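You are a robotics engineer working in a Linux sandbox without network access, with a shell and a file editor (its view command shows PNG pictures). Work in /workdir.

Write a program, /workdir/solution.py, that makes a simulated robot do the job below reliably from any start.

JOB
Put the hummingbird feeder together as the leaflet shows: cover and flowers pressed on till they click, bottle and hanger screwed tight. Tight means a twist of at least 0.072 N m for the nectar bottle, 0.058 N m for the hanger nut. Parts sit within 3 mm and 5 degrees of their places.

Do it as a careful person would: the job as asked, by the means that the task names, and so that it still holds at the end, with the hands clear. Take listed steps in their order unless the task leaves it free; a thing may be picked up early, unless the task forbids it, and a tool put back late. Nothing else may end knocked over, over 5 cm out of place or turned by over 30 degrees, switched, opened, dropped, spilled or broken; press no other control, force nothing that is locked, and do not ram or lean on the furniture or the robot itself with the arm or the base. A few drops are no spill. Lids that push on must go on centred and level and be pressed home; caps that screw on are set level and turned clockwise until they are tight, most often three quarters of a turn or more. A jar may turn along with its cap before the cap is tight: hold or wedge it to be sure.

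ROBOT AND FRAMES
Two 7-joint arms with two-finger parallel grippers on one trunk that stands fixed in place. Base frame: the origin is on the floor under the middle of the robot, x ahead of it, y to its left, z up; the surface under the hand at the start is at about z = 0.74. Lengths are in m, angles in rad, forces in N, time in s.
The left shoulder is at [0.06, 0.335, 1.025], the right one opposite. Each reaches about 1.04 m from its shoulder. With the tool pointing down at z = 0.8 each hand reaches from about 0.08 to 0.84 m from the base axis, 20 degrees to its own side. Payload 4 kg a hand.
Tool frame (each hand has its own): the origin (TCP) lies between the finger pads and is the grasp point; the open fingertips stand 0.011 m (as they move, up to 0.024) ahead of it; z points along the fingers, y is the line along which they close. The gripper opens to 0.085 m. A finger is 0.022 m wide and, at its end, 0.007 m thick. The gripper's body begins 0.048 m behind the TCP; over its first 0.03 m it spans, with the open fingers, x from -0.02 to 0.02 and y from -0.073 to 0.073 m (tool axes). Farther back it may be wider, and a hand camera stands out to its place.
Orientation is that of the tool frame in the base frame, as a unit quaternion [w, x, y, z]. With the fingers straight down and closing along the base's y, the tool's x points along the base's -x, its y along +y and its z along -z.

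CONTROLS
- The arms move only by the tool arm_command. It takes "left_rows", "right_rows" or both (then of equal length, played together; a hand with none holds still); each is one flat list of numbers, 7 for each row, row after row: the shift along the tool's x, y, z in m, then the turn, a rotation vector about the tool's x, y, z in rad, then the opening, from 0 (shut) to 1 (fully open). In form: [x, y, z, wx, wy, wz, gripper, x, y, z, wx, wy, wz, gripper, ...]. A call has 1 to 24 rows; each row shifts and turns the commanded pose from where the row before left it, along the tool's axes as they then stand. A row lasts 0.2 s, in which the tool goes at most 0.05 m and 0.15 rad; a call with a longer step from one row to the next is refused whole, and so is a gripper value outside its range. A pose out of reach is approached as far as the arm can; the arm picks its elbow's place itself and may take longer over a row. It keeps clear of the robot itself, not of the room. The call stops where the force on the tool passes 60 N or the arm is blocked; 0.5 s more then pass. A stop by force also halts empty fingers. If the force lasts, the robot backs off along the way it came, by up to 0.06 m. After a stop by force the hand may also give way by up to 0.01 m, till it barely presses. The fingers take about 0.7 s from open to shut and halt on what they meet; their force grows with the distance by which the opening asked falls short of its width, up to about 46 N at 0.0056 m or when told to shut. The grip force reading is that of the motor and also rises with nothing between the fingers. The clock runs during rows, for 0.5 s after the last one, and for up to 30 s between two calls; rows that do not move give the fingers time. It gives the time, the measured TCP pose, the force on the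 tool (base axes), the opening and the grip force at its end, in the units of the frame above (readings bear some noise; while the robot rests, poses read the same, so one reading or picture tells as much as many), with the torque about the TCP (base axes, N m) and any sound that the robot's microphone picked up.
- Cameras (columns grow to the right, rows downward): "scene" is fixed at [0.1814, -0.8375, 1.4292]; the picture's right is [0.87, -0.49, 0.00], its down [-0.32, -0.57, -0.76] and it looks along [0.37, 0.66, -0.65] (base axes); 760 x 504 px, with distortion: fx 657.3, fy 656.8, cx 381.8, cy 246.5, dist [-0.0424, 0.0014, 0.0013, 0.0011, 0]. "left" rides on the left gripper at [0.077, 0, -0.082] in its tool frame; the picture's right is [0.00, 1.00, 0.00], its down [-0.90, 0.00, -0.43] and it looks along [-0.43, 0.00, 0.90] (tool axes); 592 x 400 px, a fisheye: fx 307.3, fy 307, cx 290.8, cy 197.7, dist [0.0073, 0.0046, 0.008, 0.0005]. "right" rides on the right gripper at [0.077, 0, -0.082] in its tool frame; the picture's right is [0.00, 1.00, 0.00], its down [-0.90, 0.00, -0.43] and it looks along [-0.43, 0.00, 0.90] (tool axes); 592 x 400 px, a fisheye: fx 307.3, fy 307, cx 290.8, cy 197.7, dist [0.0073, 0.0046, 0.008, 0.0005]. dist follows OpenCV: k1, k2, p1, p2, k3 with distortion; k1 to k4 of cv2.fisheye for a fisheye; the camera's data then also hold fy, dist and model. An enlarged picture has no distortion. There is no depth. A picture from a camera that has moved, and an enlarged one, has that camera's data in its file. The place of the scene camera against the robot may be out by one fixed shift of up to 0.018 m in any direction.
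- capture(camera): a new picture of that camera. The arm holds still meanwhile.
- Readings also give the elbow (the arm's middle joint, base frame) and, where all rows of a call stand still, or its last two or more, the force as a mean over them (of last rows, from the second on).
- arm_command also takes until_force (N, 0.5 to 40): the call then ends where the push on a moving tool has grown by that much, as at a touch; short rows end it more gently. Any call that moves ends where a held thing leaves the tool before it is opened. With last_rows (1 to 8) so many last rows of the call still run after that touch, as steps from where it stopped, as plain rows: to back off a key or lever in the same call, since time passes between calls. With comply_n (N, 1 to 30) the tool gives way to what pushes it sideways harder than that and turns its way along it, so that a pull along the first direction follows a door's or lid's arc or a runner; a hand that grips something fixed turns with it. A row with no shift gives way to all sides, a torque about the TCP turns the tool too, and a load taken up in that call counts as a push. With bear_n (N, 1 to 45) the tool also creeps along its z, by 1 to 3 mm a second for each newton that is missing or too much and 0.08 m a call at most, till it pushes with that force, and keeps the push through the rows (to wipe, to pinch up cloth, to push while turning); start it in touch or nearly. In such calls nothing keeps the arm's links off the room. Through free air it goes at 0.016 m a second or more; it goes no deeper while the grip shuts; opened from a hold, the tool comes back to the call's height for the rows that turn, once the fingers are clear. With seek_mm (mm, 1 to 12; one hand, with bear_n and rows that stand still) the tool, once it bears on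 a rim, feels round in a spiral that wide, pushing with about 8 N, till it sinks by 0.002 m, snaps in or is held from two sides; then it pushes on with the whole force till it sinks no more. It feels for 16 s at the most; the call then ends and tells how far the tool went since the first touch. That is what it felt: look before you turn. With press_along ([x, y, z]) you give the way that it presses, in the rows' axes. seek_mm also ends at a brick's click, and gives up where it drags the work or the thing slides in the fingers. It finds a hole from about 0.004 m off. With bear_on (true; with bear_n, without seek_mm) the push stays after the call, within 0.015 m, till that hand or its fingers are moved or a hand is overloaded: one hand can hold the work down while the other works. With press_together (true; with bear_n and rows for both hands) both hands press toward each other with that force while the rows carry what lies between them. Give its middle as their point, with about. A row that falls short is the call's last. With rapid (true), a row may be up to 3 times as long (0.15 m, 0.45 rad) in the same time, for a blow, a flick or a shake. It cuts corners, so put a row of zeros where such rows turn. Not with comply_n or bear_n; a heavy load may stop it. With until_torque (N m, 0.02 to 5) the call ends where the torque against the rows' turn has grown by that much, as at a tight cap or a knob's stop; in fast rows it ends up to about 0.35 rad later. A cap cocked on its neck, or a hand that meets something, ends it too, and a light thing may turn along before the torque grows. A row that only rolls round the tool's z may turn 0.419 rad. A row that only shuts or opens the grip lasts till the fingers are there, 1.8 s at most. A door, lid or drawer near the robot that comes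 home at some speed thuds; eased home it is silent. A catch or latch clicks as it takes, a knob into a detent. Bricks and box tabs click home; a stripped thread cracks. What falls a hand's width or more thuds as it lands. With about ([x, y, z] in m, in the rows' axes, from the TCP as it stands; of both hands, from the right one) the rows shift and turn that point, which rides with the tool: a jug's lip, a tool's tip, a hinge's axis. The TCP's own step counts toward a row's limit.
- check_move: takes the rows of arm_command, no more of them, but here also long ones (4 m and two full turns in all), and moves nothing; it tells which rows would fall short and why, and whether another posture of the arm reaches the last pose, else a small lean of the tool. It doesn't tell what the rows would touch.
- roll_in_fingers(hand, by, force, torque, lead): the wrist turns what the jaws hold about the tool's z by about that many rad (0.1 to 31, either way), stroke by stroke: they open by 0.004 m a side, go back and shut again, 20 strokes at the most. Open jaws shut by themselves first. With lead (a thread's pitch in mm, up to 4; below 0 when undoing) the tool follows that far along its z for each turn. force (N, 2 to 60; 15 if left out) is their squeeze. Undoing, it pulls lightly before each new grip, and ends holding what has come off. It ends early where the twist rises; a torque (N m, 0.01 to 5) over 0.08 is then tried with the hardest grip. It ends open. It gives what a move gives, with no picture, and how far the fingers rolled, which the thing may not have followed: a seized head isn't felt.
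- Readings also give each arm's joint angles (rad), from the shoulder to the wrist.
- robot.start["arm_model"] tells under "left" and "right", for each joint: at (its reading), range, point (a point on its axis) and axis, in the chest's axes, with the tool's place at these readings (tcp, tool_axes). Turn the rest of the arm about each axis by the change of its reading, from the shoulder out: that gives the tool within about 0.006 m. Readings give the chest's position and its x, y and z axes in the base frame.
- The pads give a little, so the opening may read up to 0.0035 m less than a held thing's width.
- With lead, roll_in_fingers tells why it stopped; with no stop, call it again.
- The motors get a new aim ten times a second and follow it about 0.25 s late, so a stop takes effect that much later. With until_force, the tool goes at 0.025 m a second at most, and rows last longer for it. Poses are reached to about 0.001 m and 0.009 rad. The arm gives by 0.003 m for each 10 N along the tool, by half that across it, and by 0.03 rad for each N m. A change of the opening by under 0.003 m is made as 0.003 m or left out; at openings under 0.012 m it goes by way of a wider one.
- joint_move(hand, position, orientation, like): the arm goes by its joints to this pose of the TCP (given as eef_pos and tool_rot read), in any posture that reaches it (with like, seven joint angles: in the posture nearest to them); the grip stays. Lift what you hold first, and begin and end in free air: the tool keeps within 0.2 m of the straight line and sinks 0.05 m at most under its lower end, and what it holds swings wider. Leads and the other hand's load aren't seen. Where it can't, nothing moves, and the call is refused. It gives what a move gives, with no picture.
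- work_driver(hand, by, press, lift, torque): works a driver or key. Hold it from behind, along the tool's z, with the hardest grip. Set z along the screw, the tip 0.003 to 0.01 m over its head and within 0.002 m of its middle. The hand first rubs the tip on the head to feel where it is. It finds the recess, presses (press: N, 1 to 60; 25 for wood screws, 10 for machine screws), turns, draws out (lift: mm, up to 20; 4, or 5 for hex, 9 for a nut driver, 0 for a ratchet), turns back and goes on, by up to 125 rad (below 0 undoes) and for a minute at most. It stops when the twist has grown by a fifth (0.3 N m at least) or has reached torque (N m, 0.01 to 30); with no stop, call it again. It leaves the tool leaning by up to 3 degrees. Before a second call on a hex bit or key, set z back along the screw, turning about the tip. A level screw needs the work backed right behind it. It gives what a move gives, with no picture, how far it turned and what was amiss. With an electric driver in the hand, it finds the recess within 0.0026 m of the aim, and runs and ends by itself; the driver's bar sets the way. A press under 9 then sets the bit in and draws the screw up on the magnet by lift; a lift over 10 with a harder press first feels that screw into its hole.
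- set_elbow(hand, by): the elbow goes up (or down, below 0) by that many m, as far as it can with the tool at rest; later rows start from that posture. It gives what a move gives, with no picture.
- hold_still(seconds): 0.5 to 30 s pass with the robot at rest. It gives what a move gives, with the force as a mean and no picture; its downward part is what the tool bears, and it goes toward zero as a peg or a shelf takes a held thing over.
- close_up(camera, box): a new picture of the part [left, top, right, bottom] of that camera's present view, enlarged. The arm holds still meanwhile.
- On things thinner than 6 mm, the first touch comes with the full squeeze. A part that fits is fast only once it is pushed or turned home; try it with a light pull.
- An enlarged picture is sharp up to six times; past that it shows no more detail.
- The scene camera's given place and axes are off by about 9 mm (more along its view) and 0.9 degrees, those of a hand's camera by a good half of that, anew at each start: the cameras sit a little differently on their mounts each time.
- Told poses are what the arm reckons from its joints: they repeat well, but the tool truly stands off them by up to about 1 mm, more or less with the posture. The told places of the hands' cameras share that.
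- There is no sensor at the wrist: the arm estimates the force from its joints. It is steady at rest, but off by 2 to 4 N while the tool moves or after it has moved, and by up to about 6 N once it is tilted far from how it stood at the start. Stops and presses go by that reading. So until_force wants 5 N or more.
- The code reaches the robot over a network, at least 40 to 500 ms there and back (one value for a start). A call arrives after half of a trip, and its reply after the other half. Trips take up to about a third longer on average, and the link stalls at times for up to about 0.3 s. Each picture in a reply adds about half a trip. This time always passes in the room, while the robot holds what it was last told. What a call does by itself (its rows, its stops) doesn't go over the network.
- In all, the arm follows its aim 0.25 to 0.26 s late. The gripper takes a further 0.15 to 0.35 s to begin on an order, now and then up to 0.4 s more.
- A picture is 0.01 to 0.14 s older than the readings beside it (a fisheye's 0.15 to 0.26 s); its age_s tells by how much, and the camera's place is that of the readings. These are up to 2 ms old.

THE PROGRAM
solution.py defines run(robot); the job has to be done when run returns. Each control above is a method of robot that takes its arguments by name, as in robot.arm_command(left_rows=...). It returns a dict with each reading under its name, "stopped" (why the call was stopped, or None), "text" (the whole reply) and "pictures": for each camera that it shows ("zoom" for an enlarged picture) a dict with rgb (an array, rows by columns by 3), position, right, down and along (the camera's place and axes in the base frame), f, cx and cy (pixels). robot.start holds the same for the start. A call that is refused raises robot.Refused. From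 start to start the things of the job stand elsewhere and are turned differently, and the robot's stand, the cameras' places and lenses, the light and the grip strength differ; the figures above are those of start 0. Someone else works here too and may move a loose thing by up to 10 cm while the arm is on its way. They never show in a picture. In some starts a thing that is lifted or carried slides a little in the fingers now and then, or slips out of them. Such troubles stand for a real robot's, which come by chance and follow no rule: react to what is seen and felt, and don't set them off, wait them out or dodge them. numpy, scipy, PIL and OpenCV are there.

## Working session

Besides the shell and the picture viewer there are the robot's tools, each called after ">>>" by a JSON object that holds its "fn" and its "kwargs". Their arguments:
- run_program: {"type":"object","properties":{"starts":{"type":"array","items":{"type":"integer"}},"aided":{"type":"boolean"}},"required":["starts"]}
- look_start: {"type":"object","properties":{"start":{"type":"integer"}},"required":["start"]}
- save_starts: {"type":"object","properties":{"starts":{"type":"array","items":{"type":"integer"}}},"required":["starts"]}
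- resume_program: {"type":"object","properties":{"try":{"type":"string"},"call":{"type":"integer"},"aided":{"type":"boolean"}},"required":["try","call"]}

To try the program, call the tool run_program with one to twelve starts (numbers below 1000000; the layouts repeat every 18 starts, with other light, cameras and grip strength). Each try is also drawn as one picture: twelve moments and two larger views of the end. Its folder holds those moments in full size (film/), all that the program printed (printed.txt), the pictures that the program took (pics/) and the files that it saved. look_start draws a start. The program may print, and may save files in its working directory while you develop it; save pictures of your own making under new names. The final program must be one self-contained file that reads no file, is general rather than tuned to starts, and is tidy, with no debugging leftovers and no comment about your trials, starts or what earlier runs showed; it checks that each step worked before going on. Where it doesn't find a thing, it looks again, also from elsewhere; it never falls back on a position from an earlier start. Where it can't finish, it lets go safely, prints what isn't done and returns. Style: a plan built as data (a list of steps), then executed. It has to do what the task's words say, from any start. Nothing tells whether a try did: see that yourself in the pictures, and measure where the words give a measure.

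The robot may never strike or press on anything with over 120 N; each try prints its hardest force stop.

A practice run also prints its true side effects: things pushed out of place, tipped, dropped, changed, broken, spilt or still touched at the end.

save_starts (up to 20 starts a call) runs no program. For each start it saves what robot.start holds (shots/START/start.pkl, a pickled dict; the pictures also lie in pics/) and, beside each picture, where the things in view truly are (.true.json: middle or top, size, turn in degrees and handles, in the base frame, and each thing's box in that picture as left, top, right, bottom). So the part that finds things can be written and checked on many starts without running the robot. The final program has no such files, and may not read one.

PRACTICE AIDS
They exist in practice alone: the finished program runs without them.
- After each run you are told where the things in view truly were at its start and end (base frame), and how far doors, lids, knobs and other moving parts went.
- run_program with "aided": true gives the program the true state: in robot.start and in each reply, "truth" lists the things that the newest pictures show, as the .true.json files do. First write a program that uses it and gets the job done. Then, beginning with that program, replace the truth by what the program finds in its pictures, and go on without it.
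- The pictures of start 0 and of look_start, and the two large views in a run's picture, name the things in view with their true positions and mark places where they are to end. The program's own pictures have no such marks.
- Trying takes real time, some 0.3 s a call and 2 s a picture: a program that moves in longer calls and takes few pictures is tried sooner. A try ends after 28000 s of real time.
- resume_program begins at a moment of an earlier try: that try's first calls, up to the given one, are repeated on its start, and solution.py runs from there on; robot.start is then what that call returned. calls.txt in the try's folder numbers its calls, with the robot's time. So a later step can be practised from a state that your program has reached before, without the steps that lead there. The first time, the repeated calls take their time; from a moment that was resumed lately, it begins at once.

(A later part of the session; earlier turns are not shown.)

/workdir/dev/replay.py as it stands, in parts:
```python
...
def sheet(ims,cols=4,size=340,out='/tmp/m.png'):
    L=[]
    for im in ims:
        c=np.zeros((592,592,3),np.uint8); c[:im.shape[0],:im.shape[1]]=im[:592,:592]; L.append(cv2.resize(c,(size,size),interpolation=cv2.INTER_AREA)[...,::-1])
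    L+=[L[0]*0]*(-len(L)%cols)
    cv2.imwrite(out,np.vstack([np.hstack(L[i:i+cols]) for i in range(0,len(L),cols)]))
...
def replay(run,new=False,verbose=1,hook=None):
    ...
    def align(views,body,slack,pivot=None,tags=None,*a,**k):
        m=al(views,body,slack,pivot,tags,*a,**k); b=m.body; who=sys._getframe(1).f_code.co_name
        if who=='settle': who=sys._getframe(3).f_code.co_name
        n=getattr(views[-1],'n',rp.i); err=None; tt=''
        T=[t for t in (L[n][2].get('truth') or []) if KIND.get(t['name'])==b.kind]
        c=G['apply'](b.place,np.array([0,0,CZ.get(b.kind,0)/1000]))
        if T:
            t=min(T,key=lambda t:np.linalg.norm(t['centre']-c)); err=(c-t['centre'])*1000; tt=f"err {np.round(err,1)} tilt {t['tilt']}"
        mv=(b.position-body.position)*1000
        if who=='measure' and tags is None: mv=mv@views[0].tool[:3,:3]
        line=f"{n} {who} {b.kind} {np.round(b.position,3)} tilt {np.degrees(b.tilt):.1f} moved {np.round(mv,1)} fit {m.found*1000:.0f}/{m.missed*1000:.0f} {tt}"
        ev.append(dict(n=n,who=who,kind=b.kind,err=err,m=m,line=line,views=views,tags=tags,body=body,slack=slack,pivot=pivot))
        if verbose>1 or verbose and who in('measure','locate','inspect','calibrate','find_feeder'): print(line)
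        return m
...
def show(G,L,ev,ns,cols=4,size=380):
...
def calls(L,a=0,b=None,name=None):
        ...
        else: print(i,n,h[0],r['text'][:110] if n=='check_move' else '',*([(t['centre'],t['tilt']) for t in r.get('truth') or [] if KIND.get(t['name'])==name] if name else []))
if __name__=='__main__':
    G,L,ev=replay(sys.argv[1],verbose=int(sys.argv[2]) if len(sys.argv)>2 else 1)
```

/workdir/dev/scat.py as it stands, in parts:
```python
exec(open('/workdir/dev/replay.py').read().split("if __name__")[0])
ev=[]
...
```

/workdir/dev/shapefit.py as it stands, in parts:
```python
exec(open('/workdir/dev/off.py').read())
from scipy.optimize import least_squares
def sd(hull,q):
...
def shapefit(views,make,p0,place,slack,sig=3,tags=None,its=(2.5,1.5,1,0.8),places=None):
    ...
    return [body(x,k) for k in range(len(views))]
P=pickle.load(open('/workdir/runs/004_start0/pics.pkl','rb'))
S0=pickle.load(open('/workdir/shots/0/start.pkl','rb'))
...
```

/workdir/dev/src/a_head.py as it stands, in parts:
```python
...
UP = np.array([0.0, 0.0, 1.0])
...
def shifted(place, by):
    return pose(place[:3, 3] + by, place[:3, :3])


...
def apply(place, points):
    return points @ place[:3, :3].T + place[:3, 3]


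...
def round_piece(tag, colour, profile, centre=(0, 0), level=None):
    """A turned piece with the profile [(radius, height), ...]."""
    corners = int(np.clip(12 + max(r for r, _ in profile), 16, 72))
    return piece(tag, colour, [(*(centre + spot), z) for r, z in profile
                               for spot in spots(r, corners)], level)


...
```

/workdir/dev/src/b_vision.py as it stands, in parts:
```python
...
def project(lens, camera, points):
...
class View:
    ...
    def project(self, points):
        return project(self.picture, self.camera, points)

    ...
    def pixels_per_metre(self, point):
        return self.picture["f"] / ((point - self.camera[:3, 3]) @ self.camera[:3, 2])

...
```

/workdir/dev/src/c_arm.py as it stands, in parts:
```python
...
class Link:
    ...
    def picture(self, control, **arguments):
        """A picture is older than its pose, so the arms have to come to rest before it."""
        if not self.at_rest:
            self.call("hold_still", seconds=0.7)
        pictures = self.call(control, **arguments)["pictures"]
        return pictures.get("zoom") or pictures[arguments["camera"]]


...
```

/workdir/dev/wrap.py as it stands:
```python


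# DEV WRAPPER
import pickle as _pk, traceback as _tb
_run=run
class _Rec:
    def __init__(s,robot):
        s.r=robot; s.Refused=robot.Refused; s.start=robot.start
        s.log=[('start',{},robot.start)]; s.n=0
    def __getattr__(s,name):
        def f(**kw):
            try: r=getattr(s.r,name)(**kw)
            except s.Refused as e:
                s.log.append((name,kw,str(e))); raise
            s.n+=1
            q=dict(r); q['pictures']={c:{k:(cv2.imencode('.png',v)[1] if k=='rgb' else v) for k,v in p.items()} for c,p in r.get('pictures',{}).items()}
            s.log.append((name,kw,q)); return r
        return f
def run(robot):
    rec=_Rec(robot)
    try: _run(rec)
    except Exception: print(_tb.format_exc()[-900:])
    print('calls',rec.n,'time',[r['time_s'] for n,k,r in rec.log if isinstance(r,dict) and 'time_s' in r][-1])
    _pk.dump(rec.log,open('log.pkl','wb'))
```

```bash
cd /workdir; sed -i "s/        if who=='settle': who=sys._getframe(3).f_code.co_name/        k_=1\n        while who in('settle','recognise','follow','recognise_astray','<listcomp>'): k_+=1; who=sys._getframe(k_).f_code.co_name/" dev/replay.py; cat > /tmp/r.py <<'E'
exec(open('/workdir/dev/replay.py').read().split("if __name__")[0])
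G,L,ev=replay('025_start2',verbose=0)
n0=[e['n'] for e in ev if e['kind']=='seal' and e['who']=='locate'][0]
E_=[e for e in ev if e['n']>=n0 and (e['kind'] in('seal','bottle') or e['who'] in('measure','find_feeder'))]
for e in E_[:40]: print(e['line'])
ns=sorted({e['n'] for e in E_}); print(ns)
calls(L,n0,ns[5]+1,'bottle')
show(G,L,ev,ns[1:9],cols=4,size=420)
E
python /tmp/r.py
```

```text
>>> [338] bottle: the bottle has shifted in the fingers
>>> [493] bottle: no bottle is to be seen
>>> [583] bottle: the bottle has shifted in the fingers
log ends
298 locate seal [ 0.346 -0.024  0.74 ] tilt 0.0 moved [-0.5  0.3 -0.1] fit 175/10 err [ 0.3  0.9 -0.1] tilt 0
306 measure basin [ 0.537 -0.006  0.74 ] tilt 0.0 moved [0.5 0.5 0. ] fit 72/0 err [ 0.8 -0.2  0.3] tilt 0
312 inspect seal [ 0.536 -0.006  0.772] tilt 0.0 moved [-0.5  0.2 -0. ] fit 91/97 err [ 0.3 -0.1 -0. ] tilt 0
317 locate bottle [0.377 0.348 0.767] tilt 89.1 moved [ 6.   1.1 -0.5] fit 412/134 err [-0.8  0.9 -0.5] tilt 89
327 locate bottle [0.381 0.102 0.804] tilt 0.5 moved [0.6 2.  2.5] fit 241/228 err [-0.1  1.1  2.2] tilt 0
338 measure bottle [ 0.559 -0.046  0.816] tilt 0.3 moved [-0.5 -0.5  0.6] fit 168/321 err [0.  0.6 1.4] tilt 0
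338 measure bottle [ 0.559 -0.046  0.817] tilt 0.5 moved [-0.7 -0.2 -0. ] fit 170/321 err [0.  0.9 2. ] tilt 0
351 find_feeder basin [ 0.537 -0.006  0.74 ] tilt 0.0 moved [ 0.1  0.1 -0. ] fit 1798/493 err [-0.2 -0.3  0.3] tilt 0
351 find_feeder basin [ 0.537 -0.006  0.74 ] tilt 0.0 moved [ 0. -0. -0.] fit 1795/496 err [-0.2 -0.3  0.3] tilt 0
376 examine bottle [0.909 0.315 0.768] tilt 89.5 moved [ 3.9  1.1 -0. ] fit 68/580 err [270.4 439.1 -53.5] tilt 0
420 examine bottle [ 0.59 -0.19  0.74] tilt 0.0 moved [-6.6  6.8  0. ] fit 234/285 err [-0.1 -0.5  0. ] tilt 0
469 search bottle [ 0.565 -0.126  0.453] tilt 160.0 moved [ 2.   1.3 -1.3] fit 38/1041 err [ -29.9   92.2 -446.2] tilt 0
469 search bottle [ 0.566 -0.123  0.451] tilt 160.5 moved [ 1.7  2.1 -1.9] fit 42/1009 err [ -29.7   93.3 -448.4] tilt 0
469 search bottle [ 0.57  -0.136  0.455] tilt 144.8 moved [ 1.8  2.  -0.3] fit 15/1185 err [ -29.7   99.8 -433.6] tilt 0
469 search bottle [ 0.573 -0.133  0.455] tilt 145.7 moved [ 3.2  3.4 -0.8] fit 23/1161 err [ -29.4  101.5 -435.2] tilt 0
469 search bottle [ 0.564 -0.027  0.405] tilt 111.0 moved [ 1.5  1.6 -0.6] fit 19/1194 err [ -23.9   86.5 -446.3] tilt 0
469 search bottle [ 0.572 -0.026  0.407] tilt 112.4 moved [7.6 0.8 1.9] fit 23/1208 err [ -23.8   88.2 -446.3] tilt 0
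469 search bottle [ 0.552 -0.021  0.366] tilt 81.2 moved [0.6 2.9 1.4] fit 15/982 err [ -27.9   88.9 -443. ] tilt 0
469 search bottle [ 0.554 -0.018  0.37 ] tilt 83.8 moved [2.1 2.7 3.3] fit 11/975 err [ -30.4   90.7 -443.4] tilt 0
469 search bottle [ 0.564 -0.11   0.46 ] tilt 172.3 moved [ 0.8 -1.4 -0.8] fit 35/974 err [ -28.8   90.2 -443.4] tilt 0
469 search bottle [ 0.565 -0.112  0.46 ] tilt 169.7 moved [ 1.4 -1.4  0.3] fit 38/981 err [ -29.2   92.3 -442.4] tilt 0
469 search bottle [ 0.577 -0.046  0.458] tilt 136.9 moved [3.  2.  1.4] fit 19/1021 err [ -24.6   89.  -423.9] tilt 0
469 search bottle [ 0.58  -0.044  0.458] tilt 136.4 moved [ 3.7  2.5 -0.3] fit 15/1045 err [ -23.3   91.6 -423.7] tilt 0
469 search bottle [ 0.537 -0.006  0.78 ] tilt 0.4 moved [-0.   0.1  0.1] fit 17/986 err [-53.6 183.5  40.1] tilt 0
469 search bottle [ 0.536 -0.006  0.78 ] tilt 0.7 moved [-1.2  0.1  0.4] fit 23/951 err [-53.8 183.1  40.5] tilt 0
477 search bottle [ 0.576 -0.227  0.741] tilt 20.1 moved [-1.5  6.8  0.3] fit 123/419 err [ -5.5 -10.3  -4.5] tilt 0
477 search bottle [ 0.576 -0.207  0.74 ] tilt 10.6 moved [ 0.2 20.5 -0.7] fit 149/360 err [-4.2 -5.  -1.5] tilt 0
477 search bottle [ 0.592 -0.204  0.739] tilt 7.2 moved [-16.1   8.6   0.1] fit 144/388 err [-0.1 -4.2 -2.1] tilt 0
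477 search bottle [ 0.587 -0.194  0.739] tilt 1.9 moved [-4.4 10.8  0.8] fit 173/311 err [-0.8 -1.4 -0.7] tilt 0
477 search bottle [ 0.586 -0.194  0.739] tilt 2.4 moved [-2.2 13.4  2.7] fit 175/314 err [-1.1 -1.4 -0.7] tilt 0
477 search bottle [ 0.588 -0.192  0.739] tilt 1.4 moved [1.3 1.4 0.1] fit 172/309 err [-0.8 -1.1 -0.6] tilt 0
477 search bottle [ 0.598 -0.241  0.741] tilt 26.9 moved [-6.2  7.3 -3.5] fit 87/491 err [ -0.8 -14.7  -7.4] tilt 0
477 search bottle [ 0.587 -0.223  0.739] tilt 16.4 moved [-10.2  18.2  -2.9] fit 132/411 err [-2.6 -9.4 -4.8] tilt 0
477 search bottle [ 0.607 -0.193  0.739] tilt 9.1 moved [ 0.2 -7.9  6.4] fit 132/386 err [ 4.4 -0.9 -1.8] tilt 0
477 search bottle [ 0.589 -0.194  0.739] tilt 2.0 moved [-18.6  -1.9   0. ] fit 177/307 err [-0.5 -1.7 -0.8] tilt 0
477 search bottle [ 0.586 -0.192  0.739] tilt 2.2 moved [ 1.1 -6.2  6. ] fit 195/331 err [-1.1 -0.9 -0.7] tilt 0
477 search bottle [ 0.587 -0.192  0.739] tilt 1.5 moved [1.3 0.3 0.1] fit 178/299 err [-0.8 -1.1 -0.5] tilt 0
485 search bottle [ 0.651 -0.142  0.743] tilt 58.5 moved [-2.4  0.2  2.7] fit 85/769 err [-81.3 -48.4  16.5] tilt 89
485 search bottle [ 0.651 -0.142  0.741] tilt 58.1 moved [-0.1 -0.4 -1.3] fit 80/753 err [-81.4 -48.4  15.7] tilt 89
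485 search bottle [ 0.651 -0.134  0.751] tilt 62.5 moved [ -7.2  -4.6 -11. ] fit 67/758 err [-80.5 -49.3  19.6] tilt 89
[298, 306, 312, 317, 327, 338, 351, 376, 420, 469, 477, 485, 493, 502, 507, 562, 572, 583]
298 close_up r  ([0.39, 0.266, 0.769], 89)
300  r 2  346.5 -24.5 823.7 F 1 -1 0 w 47.6  
301  r 2 until_f=10 346.1 -24.0 764.4 F 1 -2 0 w 47.6  
302  r 1  346.1 -23.7 764.9 F 2 -1 2 w 29.6  
304  r 7  521.5 -20.1 842.6 F 1 -1 -1 w 29.6  
306 close_up r  ([0.39, 0.266, 0.769], 89)
307  r 4  536.3 -5.7 822.6 F 0 1 0 w 29.6  
308  r 7 until_f=6 536.1 -5.9 816.9 F 0 0 0 w 29.6 touch 
309  r 1  536.1 -6.0 816.8 F 1 1 -1 w 48.5  
310  r 2  535.9 -6.0 866.6 F 1 1 0 w 48.5  
312 close_up r  ([0.39, 0.266, 0.769], 89)
314  r 14  379.7 -460.3 1060.9 F 1 0 -1 w 48.5  
315  l 9  386.4 281.1 837.4 F 4 -1 -1 w 74.0  
317 close_up l  ([0.39, 0.266, 0.769], 89)
319  l 2  387.4 282.0 835.4 F 2 0 -1 w 74.0  
320  l 2 until_f=10 387.1 280.9 775.9 F 3 -1 1 w 74.0  
321  l 1  387.3 280.8 776.1 F 0 0 0 w 55.6  
323  l 15  380.3 107.4 869.8 F 1 1 -2 w 55.6  
325  r 16  382.6 98.9 1000.9 F 0 -1 0 w 40.5  
327 close_up r  ([0.381, 0.1, 0.884], 0)
329  r 2  379.9 101.2 1000.8 F 1 0 0 w 40.5  
330  r 2 until_f=10 380.9 100.7 941.5 F 1 0 1 w 40.5  
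331  r 1  381.1 100.5 941.5 F 2 0 0 w 24.8  
332  l 1  380.3 106.8 868.9 F 1 0 -2 w 74.5  
333  l 3  379.5 207.1 869.1 F -1 -1 -1 w 74.5  
334  l 20  379.5 460.5 1059.3 F 2 -1 -2 w 74.5  
336  r 10  560.1 -45.2 953.6 F 0 -1 -1 w 24.8  
338 close_up r  ([0.559, -0.046, 0.897], 0)
```

View /tmp/m.png

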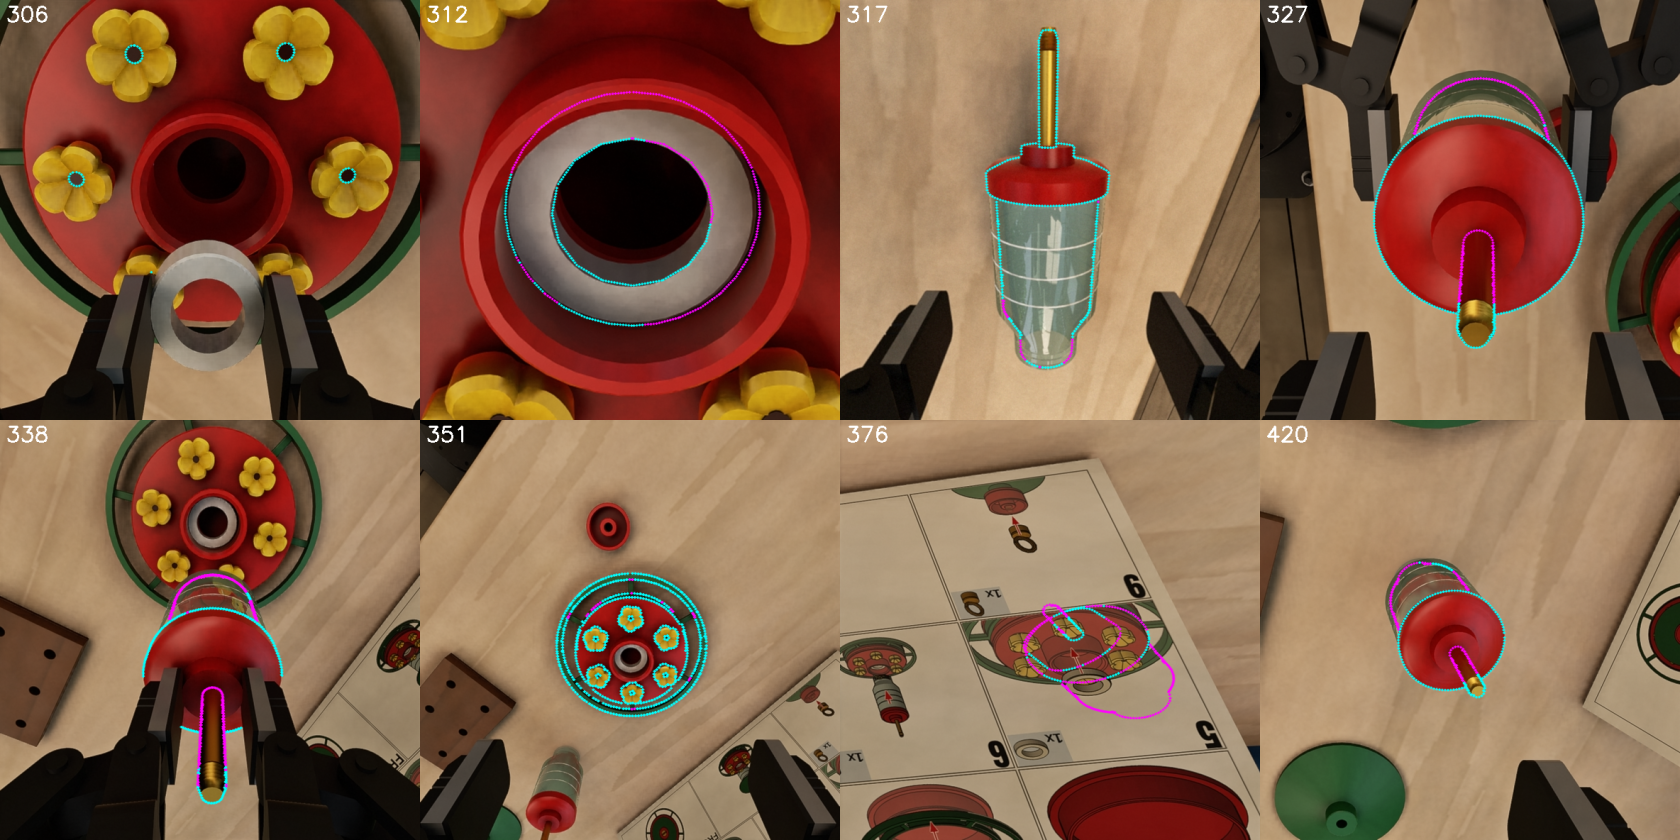

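```bash
cd /workdir; cat > /tmp/r.py <<'E'
exec(open('/workdir/dev/replay.py').read().split("if __name__")[0])
def hook(G,rp): G['recognise_astray']=lambda *a:None
G,L,ev=replay('025_start2',verbose=0,hook=hook)
globals().update({k:v for k,v in G.items() if k not in('run','print')})
src=open('/workdir/dev/shapefit.py').read(); exec(src[src.index('from scipy'):src.index('P=pickle')])
desc=lambda b:(np.round(apply(b.place,np.array([0,0,.082])),4).tolist(),round(float(np.degrees(b.tilt)),2))
E_=[[e for e in ev if e['kind']=='bottle' and e['n']==n][0] for n in(317,327,338,420,572,583) if any(e['n']==n for e in ev)]
for e in E_: e['views'][0].screens=e['views'][0].screens[:1]; print(e['line'],[t['centre'] for t in L[e['n']][2]['truth'] if 'nectar' in t['name']])
def make(p): return [round_piece("cap","red",[(p[0],p[1]),(p[0],p[2]),(p[3],p[4])]),round_piece("cap","red",[(p[5],p[4]),(p[5],p[6])]),round_piece("rod","mirror",[(3.9,120),(3.9,p[7])]),round_piece("tip","yellow",[(p[8],p[7]),(p[8],p[9]),(p[10],p[11])])]
places=[]
for e in E_:
    b=e['m'].body; t=[t['centre'] for t in L[e['n']][2]['truth'] if 'nectar' in t['name']][0]
    places.append(shifted(b.place,(t[2]-apply(b.place,np.array([0,0,.082]))[2])*UP))
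B=shapefit([e['views'][0] for e in E_],make,(28.7,101,108.5,20.5,112.6,12.1,120,154,3.9,160.8,2.7,164),None,(3,3,.3,1,1,.1),sig=[1,1,1,2,1,1,1,.1,.5,1,1,.5],places=places,its=(2,1),tags=('cap','tip'))
ims=[]
for e,b in zip(E_,B):
    v=e['views'][0]; c=v.project(apply(b.place,np.array([0,0,.150]))); s=int(v.pixels_per_metre(apply(b.place,np.array([0,0,.150])))*.018)
    im=v.picture['rgb']; im=np.pad(im,((200,200),(200,200),(0,0))); x,y=(c+200).astype(int); ims.append(cv2.resize(im[y-s:y+s,x-s:x+s],(590,590),interpolation=cv2.INTER_CUBIC))
sheet(ims,4,380)
E
python /tmp/r.py
```

```text
>>> [338] bottle: the bottle has shifted in the fingers
>>> [493] bottle: no bottle is to be seen
>>> [583] bottle: the bottle has shifted in the fingers
log ends
317 locate bottle [0.377 0.348 0.767] tilt 89.1 moved [ 6.   1.1 -0.5] fit 412/134 err [-0.8  0.9 -0.5] tilt 89 [[0.39, 0.266, 0.769]]
327 locate bottle [0.381 0.102 0.804] tilt 0.5 moved [0.6 2.  2.5] fit 241/228 err [-0.1  1.1  2.2] tilt 0 [[0.381, 0.1, 0.884]]
338 measure bottle [ 0.559 -0.046  0.816] tilt 0.3 moved [-0.5 -0.5  0.6] fit 168/321 err [0.  0.6 1.4] tilt 0 [[0.559, -0.046, 0.897]]
420 examine bottle [ 0.59 -0.19  0.74] tilt 0.0 moved [-6.6  6.8  0. ] fit 234/285 err [-0.1 -0.5  0. ] tilt 0 [[0.59, -0.19, 0.822]]
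572 locate bottle [0.377 0.099 0.804] tilt 0.3 moved [-1.7 -1.4  2.9] fit 241/225 err [-1.3 -1.1  1.5] tilt 0 [[0.379, 0.1, 0.885]]
583 measure bottle [ 0.492 -0.018  0.817] tilt 0.2 moved [-0.9 -0.1  0.6] fit 213/277 err [0.2 0.5 1. ] tilt 0 [[0.492, -0.019, 0.898]]
params [28.77, 99.82, 109.28, 19.33, 111.24, 11.92, 119.83, 154.07, 3.85, 161.23, 2.48, 163.84] med 0.055 [([0.3894, 0.2657, 0.7689], 89.32), ([0.3809, 0.1007, 0.8843], 1.35), ([0.5591, -0.0456, 0.8972], 1.06), ([0.5895, -0.1901, 0.8219], 0.85), ([0.3776, 0.0992, 0.885], 1.12), ([0.4919, -0.0185, 0.8981], 0.97)]
```

View /tmp/m.png

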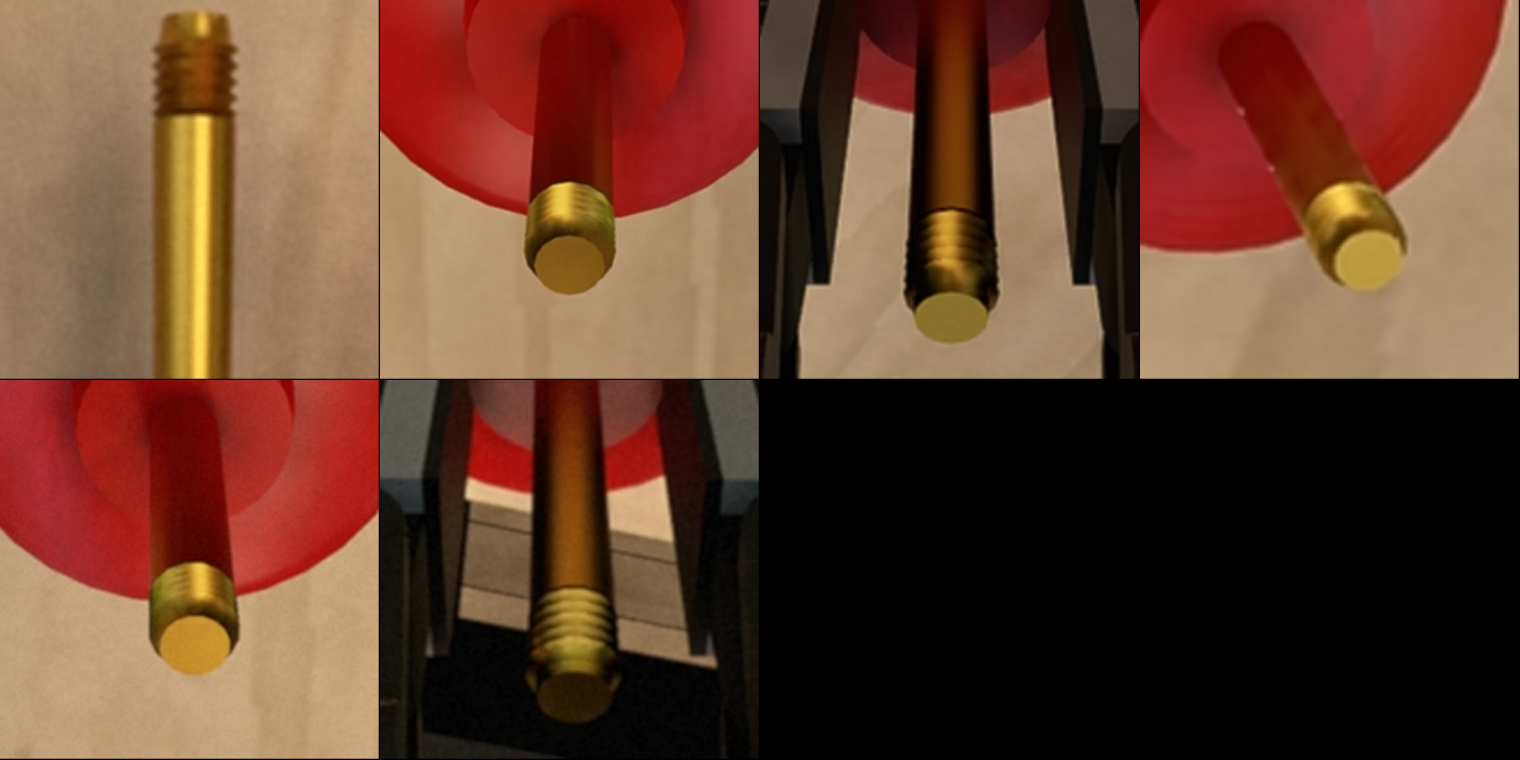

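```bash
cd /workdir; wc -l dev/src/*.py; cat dev/build.sh; cat dev/src/a_head.py
```

```text
  328 dev/src/a_head.py
  406 dev/src/b_vision.py
  239 dev/src/c_arm.py
  373 dev/src/d_bench.py
  269 dev/src/e_job.py
 1615 total
#!/bin/bash
cd /workdir; cat dev/src/[a-e]_*.py > dev/clean.py
if [ "$1" = clean ]; then cp dev/clean.py solution.py; else cat dev/clean.py dev/wrap.py $1 > solution.py; fi
python -c "import ast;ast.parse(open('solution.py').read())" && wc -l solution.py
"""Puts the hummingbird feeder together, in the order of its leaflet.

The hand cameras find the parts by laying outlines of their known shapes over the pictures.
Each part is measured again in the fingers, next to its seat, before it goes in, and each
step is checked by depth, sound, torque and a last picture before the next one begins.
"""
import itertools
from collections import Counter, namedtuple

import cv2
import numpy as np
from numpy.linalg import inv, norm
from scipy.ndimage import gaussian_filter1d, maximum_filter1d
from scipy.spatial.transform import Rotation

MM = 0.001
DEG = np.pi / 180
TABLE = 0.74
UP = np.array([0.0, 0.0, 1.0])

# One step of the job. The part is aimed by the "guide" features of the feeder, which it sees
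# from "aside" mm beside its seat. The heights are those of its foot, in mm over the table:
# "clear" on the rim of what it goes onto, "entered" once it is past that, "seat" at home.
# "twist" is the torque that counts as tight.
Step = namedtuple("Step", "action kind guide aside clear entered seat twist", defaults=[None] * 6)

PLAN = [
    Step("site", "basin"),
    Step("rest", "ring", ("basin",), 0, 28, 11, 6),
    Step("snap", "cover", ("basin", "perch"), 80, 28, 25, 21),
    *[Step("snap", "flower", ("hole", "dot"), 5, 31.2, 27, 21)] * 6,
    Step("drop", "seal", ("dot",), 20, 52.5, 56, 32),
    Step("screw", "bottle", ("dot",), 45, 52.5, 50.5, 40, 0.072),
    Step("rest", "guard", ("rod",), 72, 204, 147, 142),
    Step("rest", "moat", ("rod",), 38, 204, 181, 176),
    Step("screw", "nut", ("rod",), 20, 204, 203, 196, 0.058),
]

# How a part is held, in mm: its width in the jaws, their opening on the way in, the height
# on its axis that the pads cross, how far the tips go past that, the height they must stay
# over, the radius of the wall if it is pinched by its rim, and the opening asked to hold it.
Grip = namedtuple("Grip", "width opening height past floor rim shut", defaults=[None, 0, 0])

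TOP_GRIPS = {
    "basin": Grip(3.2, 20, 22, 8, 8, rim=58.6),
    "ring": Grip(5.4, 16, 9, 4.5, 1, rim=84.9),
    "cover": Grip(49.2, 63, 22, 9, 11.5),
    "flower": Grip(24, 35, 18.5, 5.5, 12.5),
    "seal": Grip(29, 48, 4, 3.6, 0.2, shut=29),
    "bottle": Grip(24.4, 40, 117, 3.5, 113),
    "guard": Grip(25.6, 42, 29, 5, 22),
    "moat": Grip(44.2, 58, 11, 5, 1.5),
    "nut": Grip(4.9, 38, 27, 8, 17),
}
SIDE_GRIPS = {"bottle": Grip(56, 74, 68, 12), "nut": Grip(21.2, 35, 3, 7)}

ATTEMPTS = 6


class Setback(Exception):
    """Something did not go as intended; the step is taken up again after a fresh look."""


# ------------------------------------------------------------------------------- geometry

def turn(vector):
    return Rotation.from_rotvec(vector).as_matrix()


def turn_vector(axes):
    return Rotation.from_matrix(axes).as_rotvec()


def pose(position=(0, 0, 0), axes=np.eye(3)):
    result = np.eye(4)
    result[:3, :3], result[:3, 3] = axes, position
    return result


def shifted(place, by):
    return pose(place[:3, 3] + by, place[:3, :3])


def backed(tool, distance):
    return shifted(tool, -distance * tool[:3, 2])


def turned_about(point, vector):
    axes = turn(vector)
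    return pose(point - axes @ point, axes)


def apply(place, points):
    return points @ place[:3, :3].T + place[:3, 3]


def angle(a, b):
    return np.arctan2(norm(np.cross(a, b)), np.dot(a, b))


def swing(a, b):
    """The shortest turn that takes direction a to direction b."""
    axis = np.cross(a, b)
    return axis / max(norm(axis), 1e-12) * angle(a, b)


def difference(a, b):
    """Distance and angle between two poses."""
    return norm(a[:3, 3] - b[:3, 3]), norm(turn_vector(a[:3, :3].T @ b[:3, :3]))


def between(a, b, share):
    return pose(a[:3, 3] + share * (b - a)[:3, 3],
                a[:3, :3] @ turn(share * turn_vector(a[:3, :3].T @ b[:3, :3])))


def wrap(value):
    return (value + np.pi) % (2 * np.pi) - np.pi


def ramp(value, low, high):
    return max(0.0, (value - low) / (high - low))


def heading(yaw):
    return np.array([np.cos(yaw), np.sin(yaw), 0.0])


def ahead_of(tool):
    """The level direction in which the hand's camera looks."""
    return turn(swing(tool[:3, 2], -UP)) @ -tool[:3, 0]


def downward(yaw, tilt=0.0):
    """Tool axes: the camera looks towards the heading yaw, the fingers lean that way by tilt."""
    return turn(yaw * UP) @ turn([0, -tilt, 0]) @ np.diag([-1.0, 1.0, -1.0])


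# --------------------------------------------------------------------------------- shapes
# A shape is a list of convex pieces, given in mm round the part's own upright axis.

Piece = namedtuple("Piece", "tag colour points level")


def piece(tag, colour, points, level=None):
    points = np.array(points, float) * MM
    return Piece(tag, colour, points, points[:, 2].mean() if level is None else level * MM)


def spots(radius, count, phase=0.0):
    around = phase + np.arange(count) * 2 * np.pi / count
    return radius * np.stack([np.cos(around), np.sin(around)], axis=1)


def block(tag, colour, *spans):
    lines = [np.linspace(a, b, 2 + int(abs(b - a) / 21)) for a, b in spans]
    return piece(tag, colour, list(itertools.product(*lines)))


def round_piece(tag, colour, profile, centre=(0, 0), level=None):
    """A turned piece with the profile [(radius, height), ...]."""
    corners = int(np.clip(12 + max(r for r, _ in profile), 16, 72))
    return piece(tag, colour, [(*(centre + spot), z) for r, z in profile
                               for spot in spots(r, corners)], level)


def hoop(tag, colour, radii, heights, count=36):
    return [piece(tag, colour, [(r * np.cos(a), r * np.sin(a), z) for r in radii for z in heights
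                                for a in (k + np.array([0, 0.5, 1])) * 2 * np.pi / count])
            for k in range(count)]



def spoke(yaw):
    corners = np.array(list(itertools.product((64, 83), (-2.5, 2.5), (4, 9))))
    return piece("spoke", "green", corners @ turn(yaw * UP).T)


def eyelet_side(index):
    return piece("nut", "yellow", [
        ((11.1 + out) * np.cos(a), across, 26 + (11.1 + out) * np.sin(a))
        for a in (index * 30 * DEG, (index + 1) * 30 * DEG) for out, across in spots(2.46, 8)])


SHAPES = {
    "basin": [round_piece("basin", "red", [(66.1, 0), (66.1, 6)]),
              round_piece("basin", "red", [(60.2, 6), (60.2, 15.3)], level=7),
              round_piece("basin", "red", [(60.2, 15.3), (60.2, 26.8), (59.2, 28)])],
    "ring": [*hoop("perch", "green", (82.7, 87.5), (4.8, 14.1)),
             *hoop("collar", "green", (61.4, 65.3), (0, 8.7)),
             *[spoke((30 + 60 * k) * DEG) for k in range(6)]],
    "cover": [round_piece("cover", "red", [(64, 0), (64, 9.2), (63, 10.2)]),
              *[round_piece("hole", "dark", [(5.1, 10.2)], centre) for centre in spots(45, 6)],
              round_piece("cover", "red", [(24.6, 10.2), (24.6, 31.5)])],
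    "flower": [round_piece("flower", "yellow", [(4, 0), (4.8, 4), (4.8, 13.5)], level=11),
               *[round_piece("flower", "yellow", [(6.3, 13.5), (6.3, 21.5), (5.5, 22.2)], centre)
                 for centre in spots(6.9, 5, 18 * DEG)],
               round_piece("dot", "dark", [(2.53, 16.4)], level=22)],
    "seal": hoop("seal", "white", (12, 19), (8,), 16),
    "bottle": [round_piece("glass", "glass", [(15.8, 0), (15.8, 16)]),
               round_piece("glass", "glass", [(15.8, 16), (24.7, 34)]),
               *[round_piece("glass", "glass", [(24.7, z), (24.7, z + 17)])
                 for z in range(34, 100, 17)],
               round_piece("cap", "red", [(28.7, 101), (28.7, 108.5), (20.5, 112.6)]),
               round_piece("cap", "red", [(12.1, 112.6), (12.1, 120)]),
               *[round_piece("rod", "yellow", [(3.9, z), (3.9, z + 4)])
                 for z in range(120, 160, 4)],
               round_piece("rod", "yellow", [(3.9, 160.8), (2.7, 164)])],
    "guard": [round_piece("guard", "green", [(55.9, 0), (55.9, 4.1), (12.8, 22)]),
              round_piece("guard", "green", [(12.8, 22), (12.8, 34)], level=33)],
    "moat": [round_piece("moat", "red", [(22.1, 0), (22.1, 19.6)], level=19.6)],
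    "nut": [round_piece("nut", "yellow", [(10.6, 0), (10.6, 11.5), (6, 14)]),
            *[eyelet_side(k) for k in range(12)]],
    "holder": [block("holder", "brown", (x, x + 12.5), (y, y + 12.5), (0, 18))
               for x in np.arange(-50, 50, 12.5) for y in np.arange(-75, 75, 12.5)],
}

# The tilts, in degrees, at which a part comes to rest, and the turn that leaves it alike.
RESTS = {"flower": (0, 54, 90, 180), "bottle": (89.5, 0), "nut": (108.8, 0)}
PERIODS = {"ring": 60, "cover": 60, "flower": 72, "nut": 180, "holder": 180}
COLOURS = {"basin": "red", "cover": "red", "moat": "red", "bottle": "red", "ring": "green",
           "guard": "green", "holder": "brown", "flower": "yellow", "nut": "yellow",
           "seal": "white"}


class Body:
    """A shape at a pose."""

    def __init__(self, kind, place, pieces=None):
        self.kind, self.place = kind, place
        self.pieces = SHAPES[kind] if pieces is None else pieces

    def at(self, place):
        return Body(self.kind, place, self.pieces)

    @property
    def position(self):
        return self.place[:3, 3]

    @property
    def axis(self):
        return self.place[:3, 2]

    @property
    def tilt(self):
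        return angle(self.axis, UP)

    @property
    def radius(self):
        return max(norm(part.points[:, :2], axis=1).max() for part in self.pieces)

    @property
    def bottom(self):
        return min(self.points()[:, 2].min(), self.position[2])

    def points(self, colour=None):
        return apply(self.place, np.vstack([p.points for p in self.pieces
                                            if colour in (None, p.colour)]))

    def middle(self, colour=None):
        points = self.points(colour)
        return (points.min(axis=0) + points.max(axis=0)) / 2

    def columns(self):
        """Upright cylinders round the pieces, as rows of x, y, radius and top."""
        rows = []
        for part in self.pieces:
            points = apply(self.place, part.points)
            centre = points[:, :2].mean(axis=0)
            wall = 3.5 * MM if part.colour == "glass" else 0
            rows.append([*centre, norm(points[:, :2] - centre, axis=1).max() + wall,
                         points[:, 2].max() + wall])
        return np.array(rows)

    def spun(self, by):
        return self.at(self.place @ pose(axes=turn(by * UP)))

    def centred(self, point):
        return self.at(shifted(self.place, point - self.middle()))

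    def only(self, keep):
        return Body(self.kind, self.place, list(filter(keep, self.pieces)))

    def centres(self, tag):
        return [p.points[:, :2].mean(axis=0) for p in self.pieces if p.tag == tag]

    def joined(self, other, tag=None):
        """This body with another one fixed to it. A hole that the other one fills is left out."""
        local = inv(self.place) @ other.place
        own = [p for p in self.pieces
               if p.tag != "hole" or norm((p.points.mean(axis=0) - local[:3, 3])[:2]) > 5 * MM]
        return Body(self.kind, self.place, own + [
            Piece(tag or p.tag, p.colour, apply(local, p.points), p.level + local[2, 3])
            for p in other.pieces if p.tag != "spoke"])


def fingertip(opening):
    """How far the fingertips stand ahead of the TCP."""
    return np.sqrt(0.0571 ** 2 - (opening / 2 - 0.0049) ** 2) - 0.0326


def hand_shape(opening, closing_to=None):
    """The gripper in its tool frame; the tips are taken as far out as they come in closing."""
    half = opening / 2 / MM
    tip = fingertip(closing_to or opening) / MM
    pieces = [block("palm", "hand", (-20, 20), (-42, 42), (-100, -48)),
              block("rear", "hand", (65, 100), (-13, 13), (-115, -80)),
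              block("rear", "hand", (-55, -37), (-20, 20), (-118, -80)),
              block("rear", "hand", (35, 81), (-45, 45), (-160, -140)),
              *[piece("rear", "hand", [(*spot, z) for spot in spots(48, 14)])
                for z in range(-360, -100, 28)]]
    for side in (1, -1):
        for tag, thickness, across, along in (("finger", 11, (0, 7), (-38, 0)),
                                              ("finger", 9, (6, 13), (-44, -6)),
                                              ("palm", 18, (-4, 32), (-75, -42))):
            pieces.append(block(tag, "hand", (-thickness, thickness),
                                side * (half + np.array(across)), tip + np.array(along)))
    return pieces


def leaflet_shape(width):
    """The leaflet leans back along x from its foot, which runs along y."""
    edges = np.linspace(0, width / MM, 2 + int(width / 0.02))
    return [piece("leaflet", "white", [(x, y, z) for x in (back, back + 20) for y in ends
                                       for z in (0, min(270, 1.8 * x))])
            for back in range(0, 200, 20) for ends in zip(edges, edges[1:])]
```

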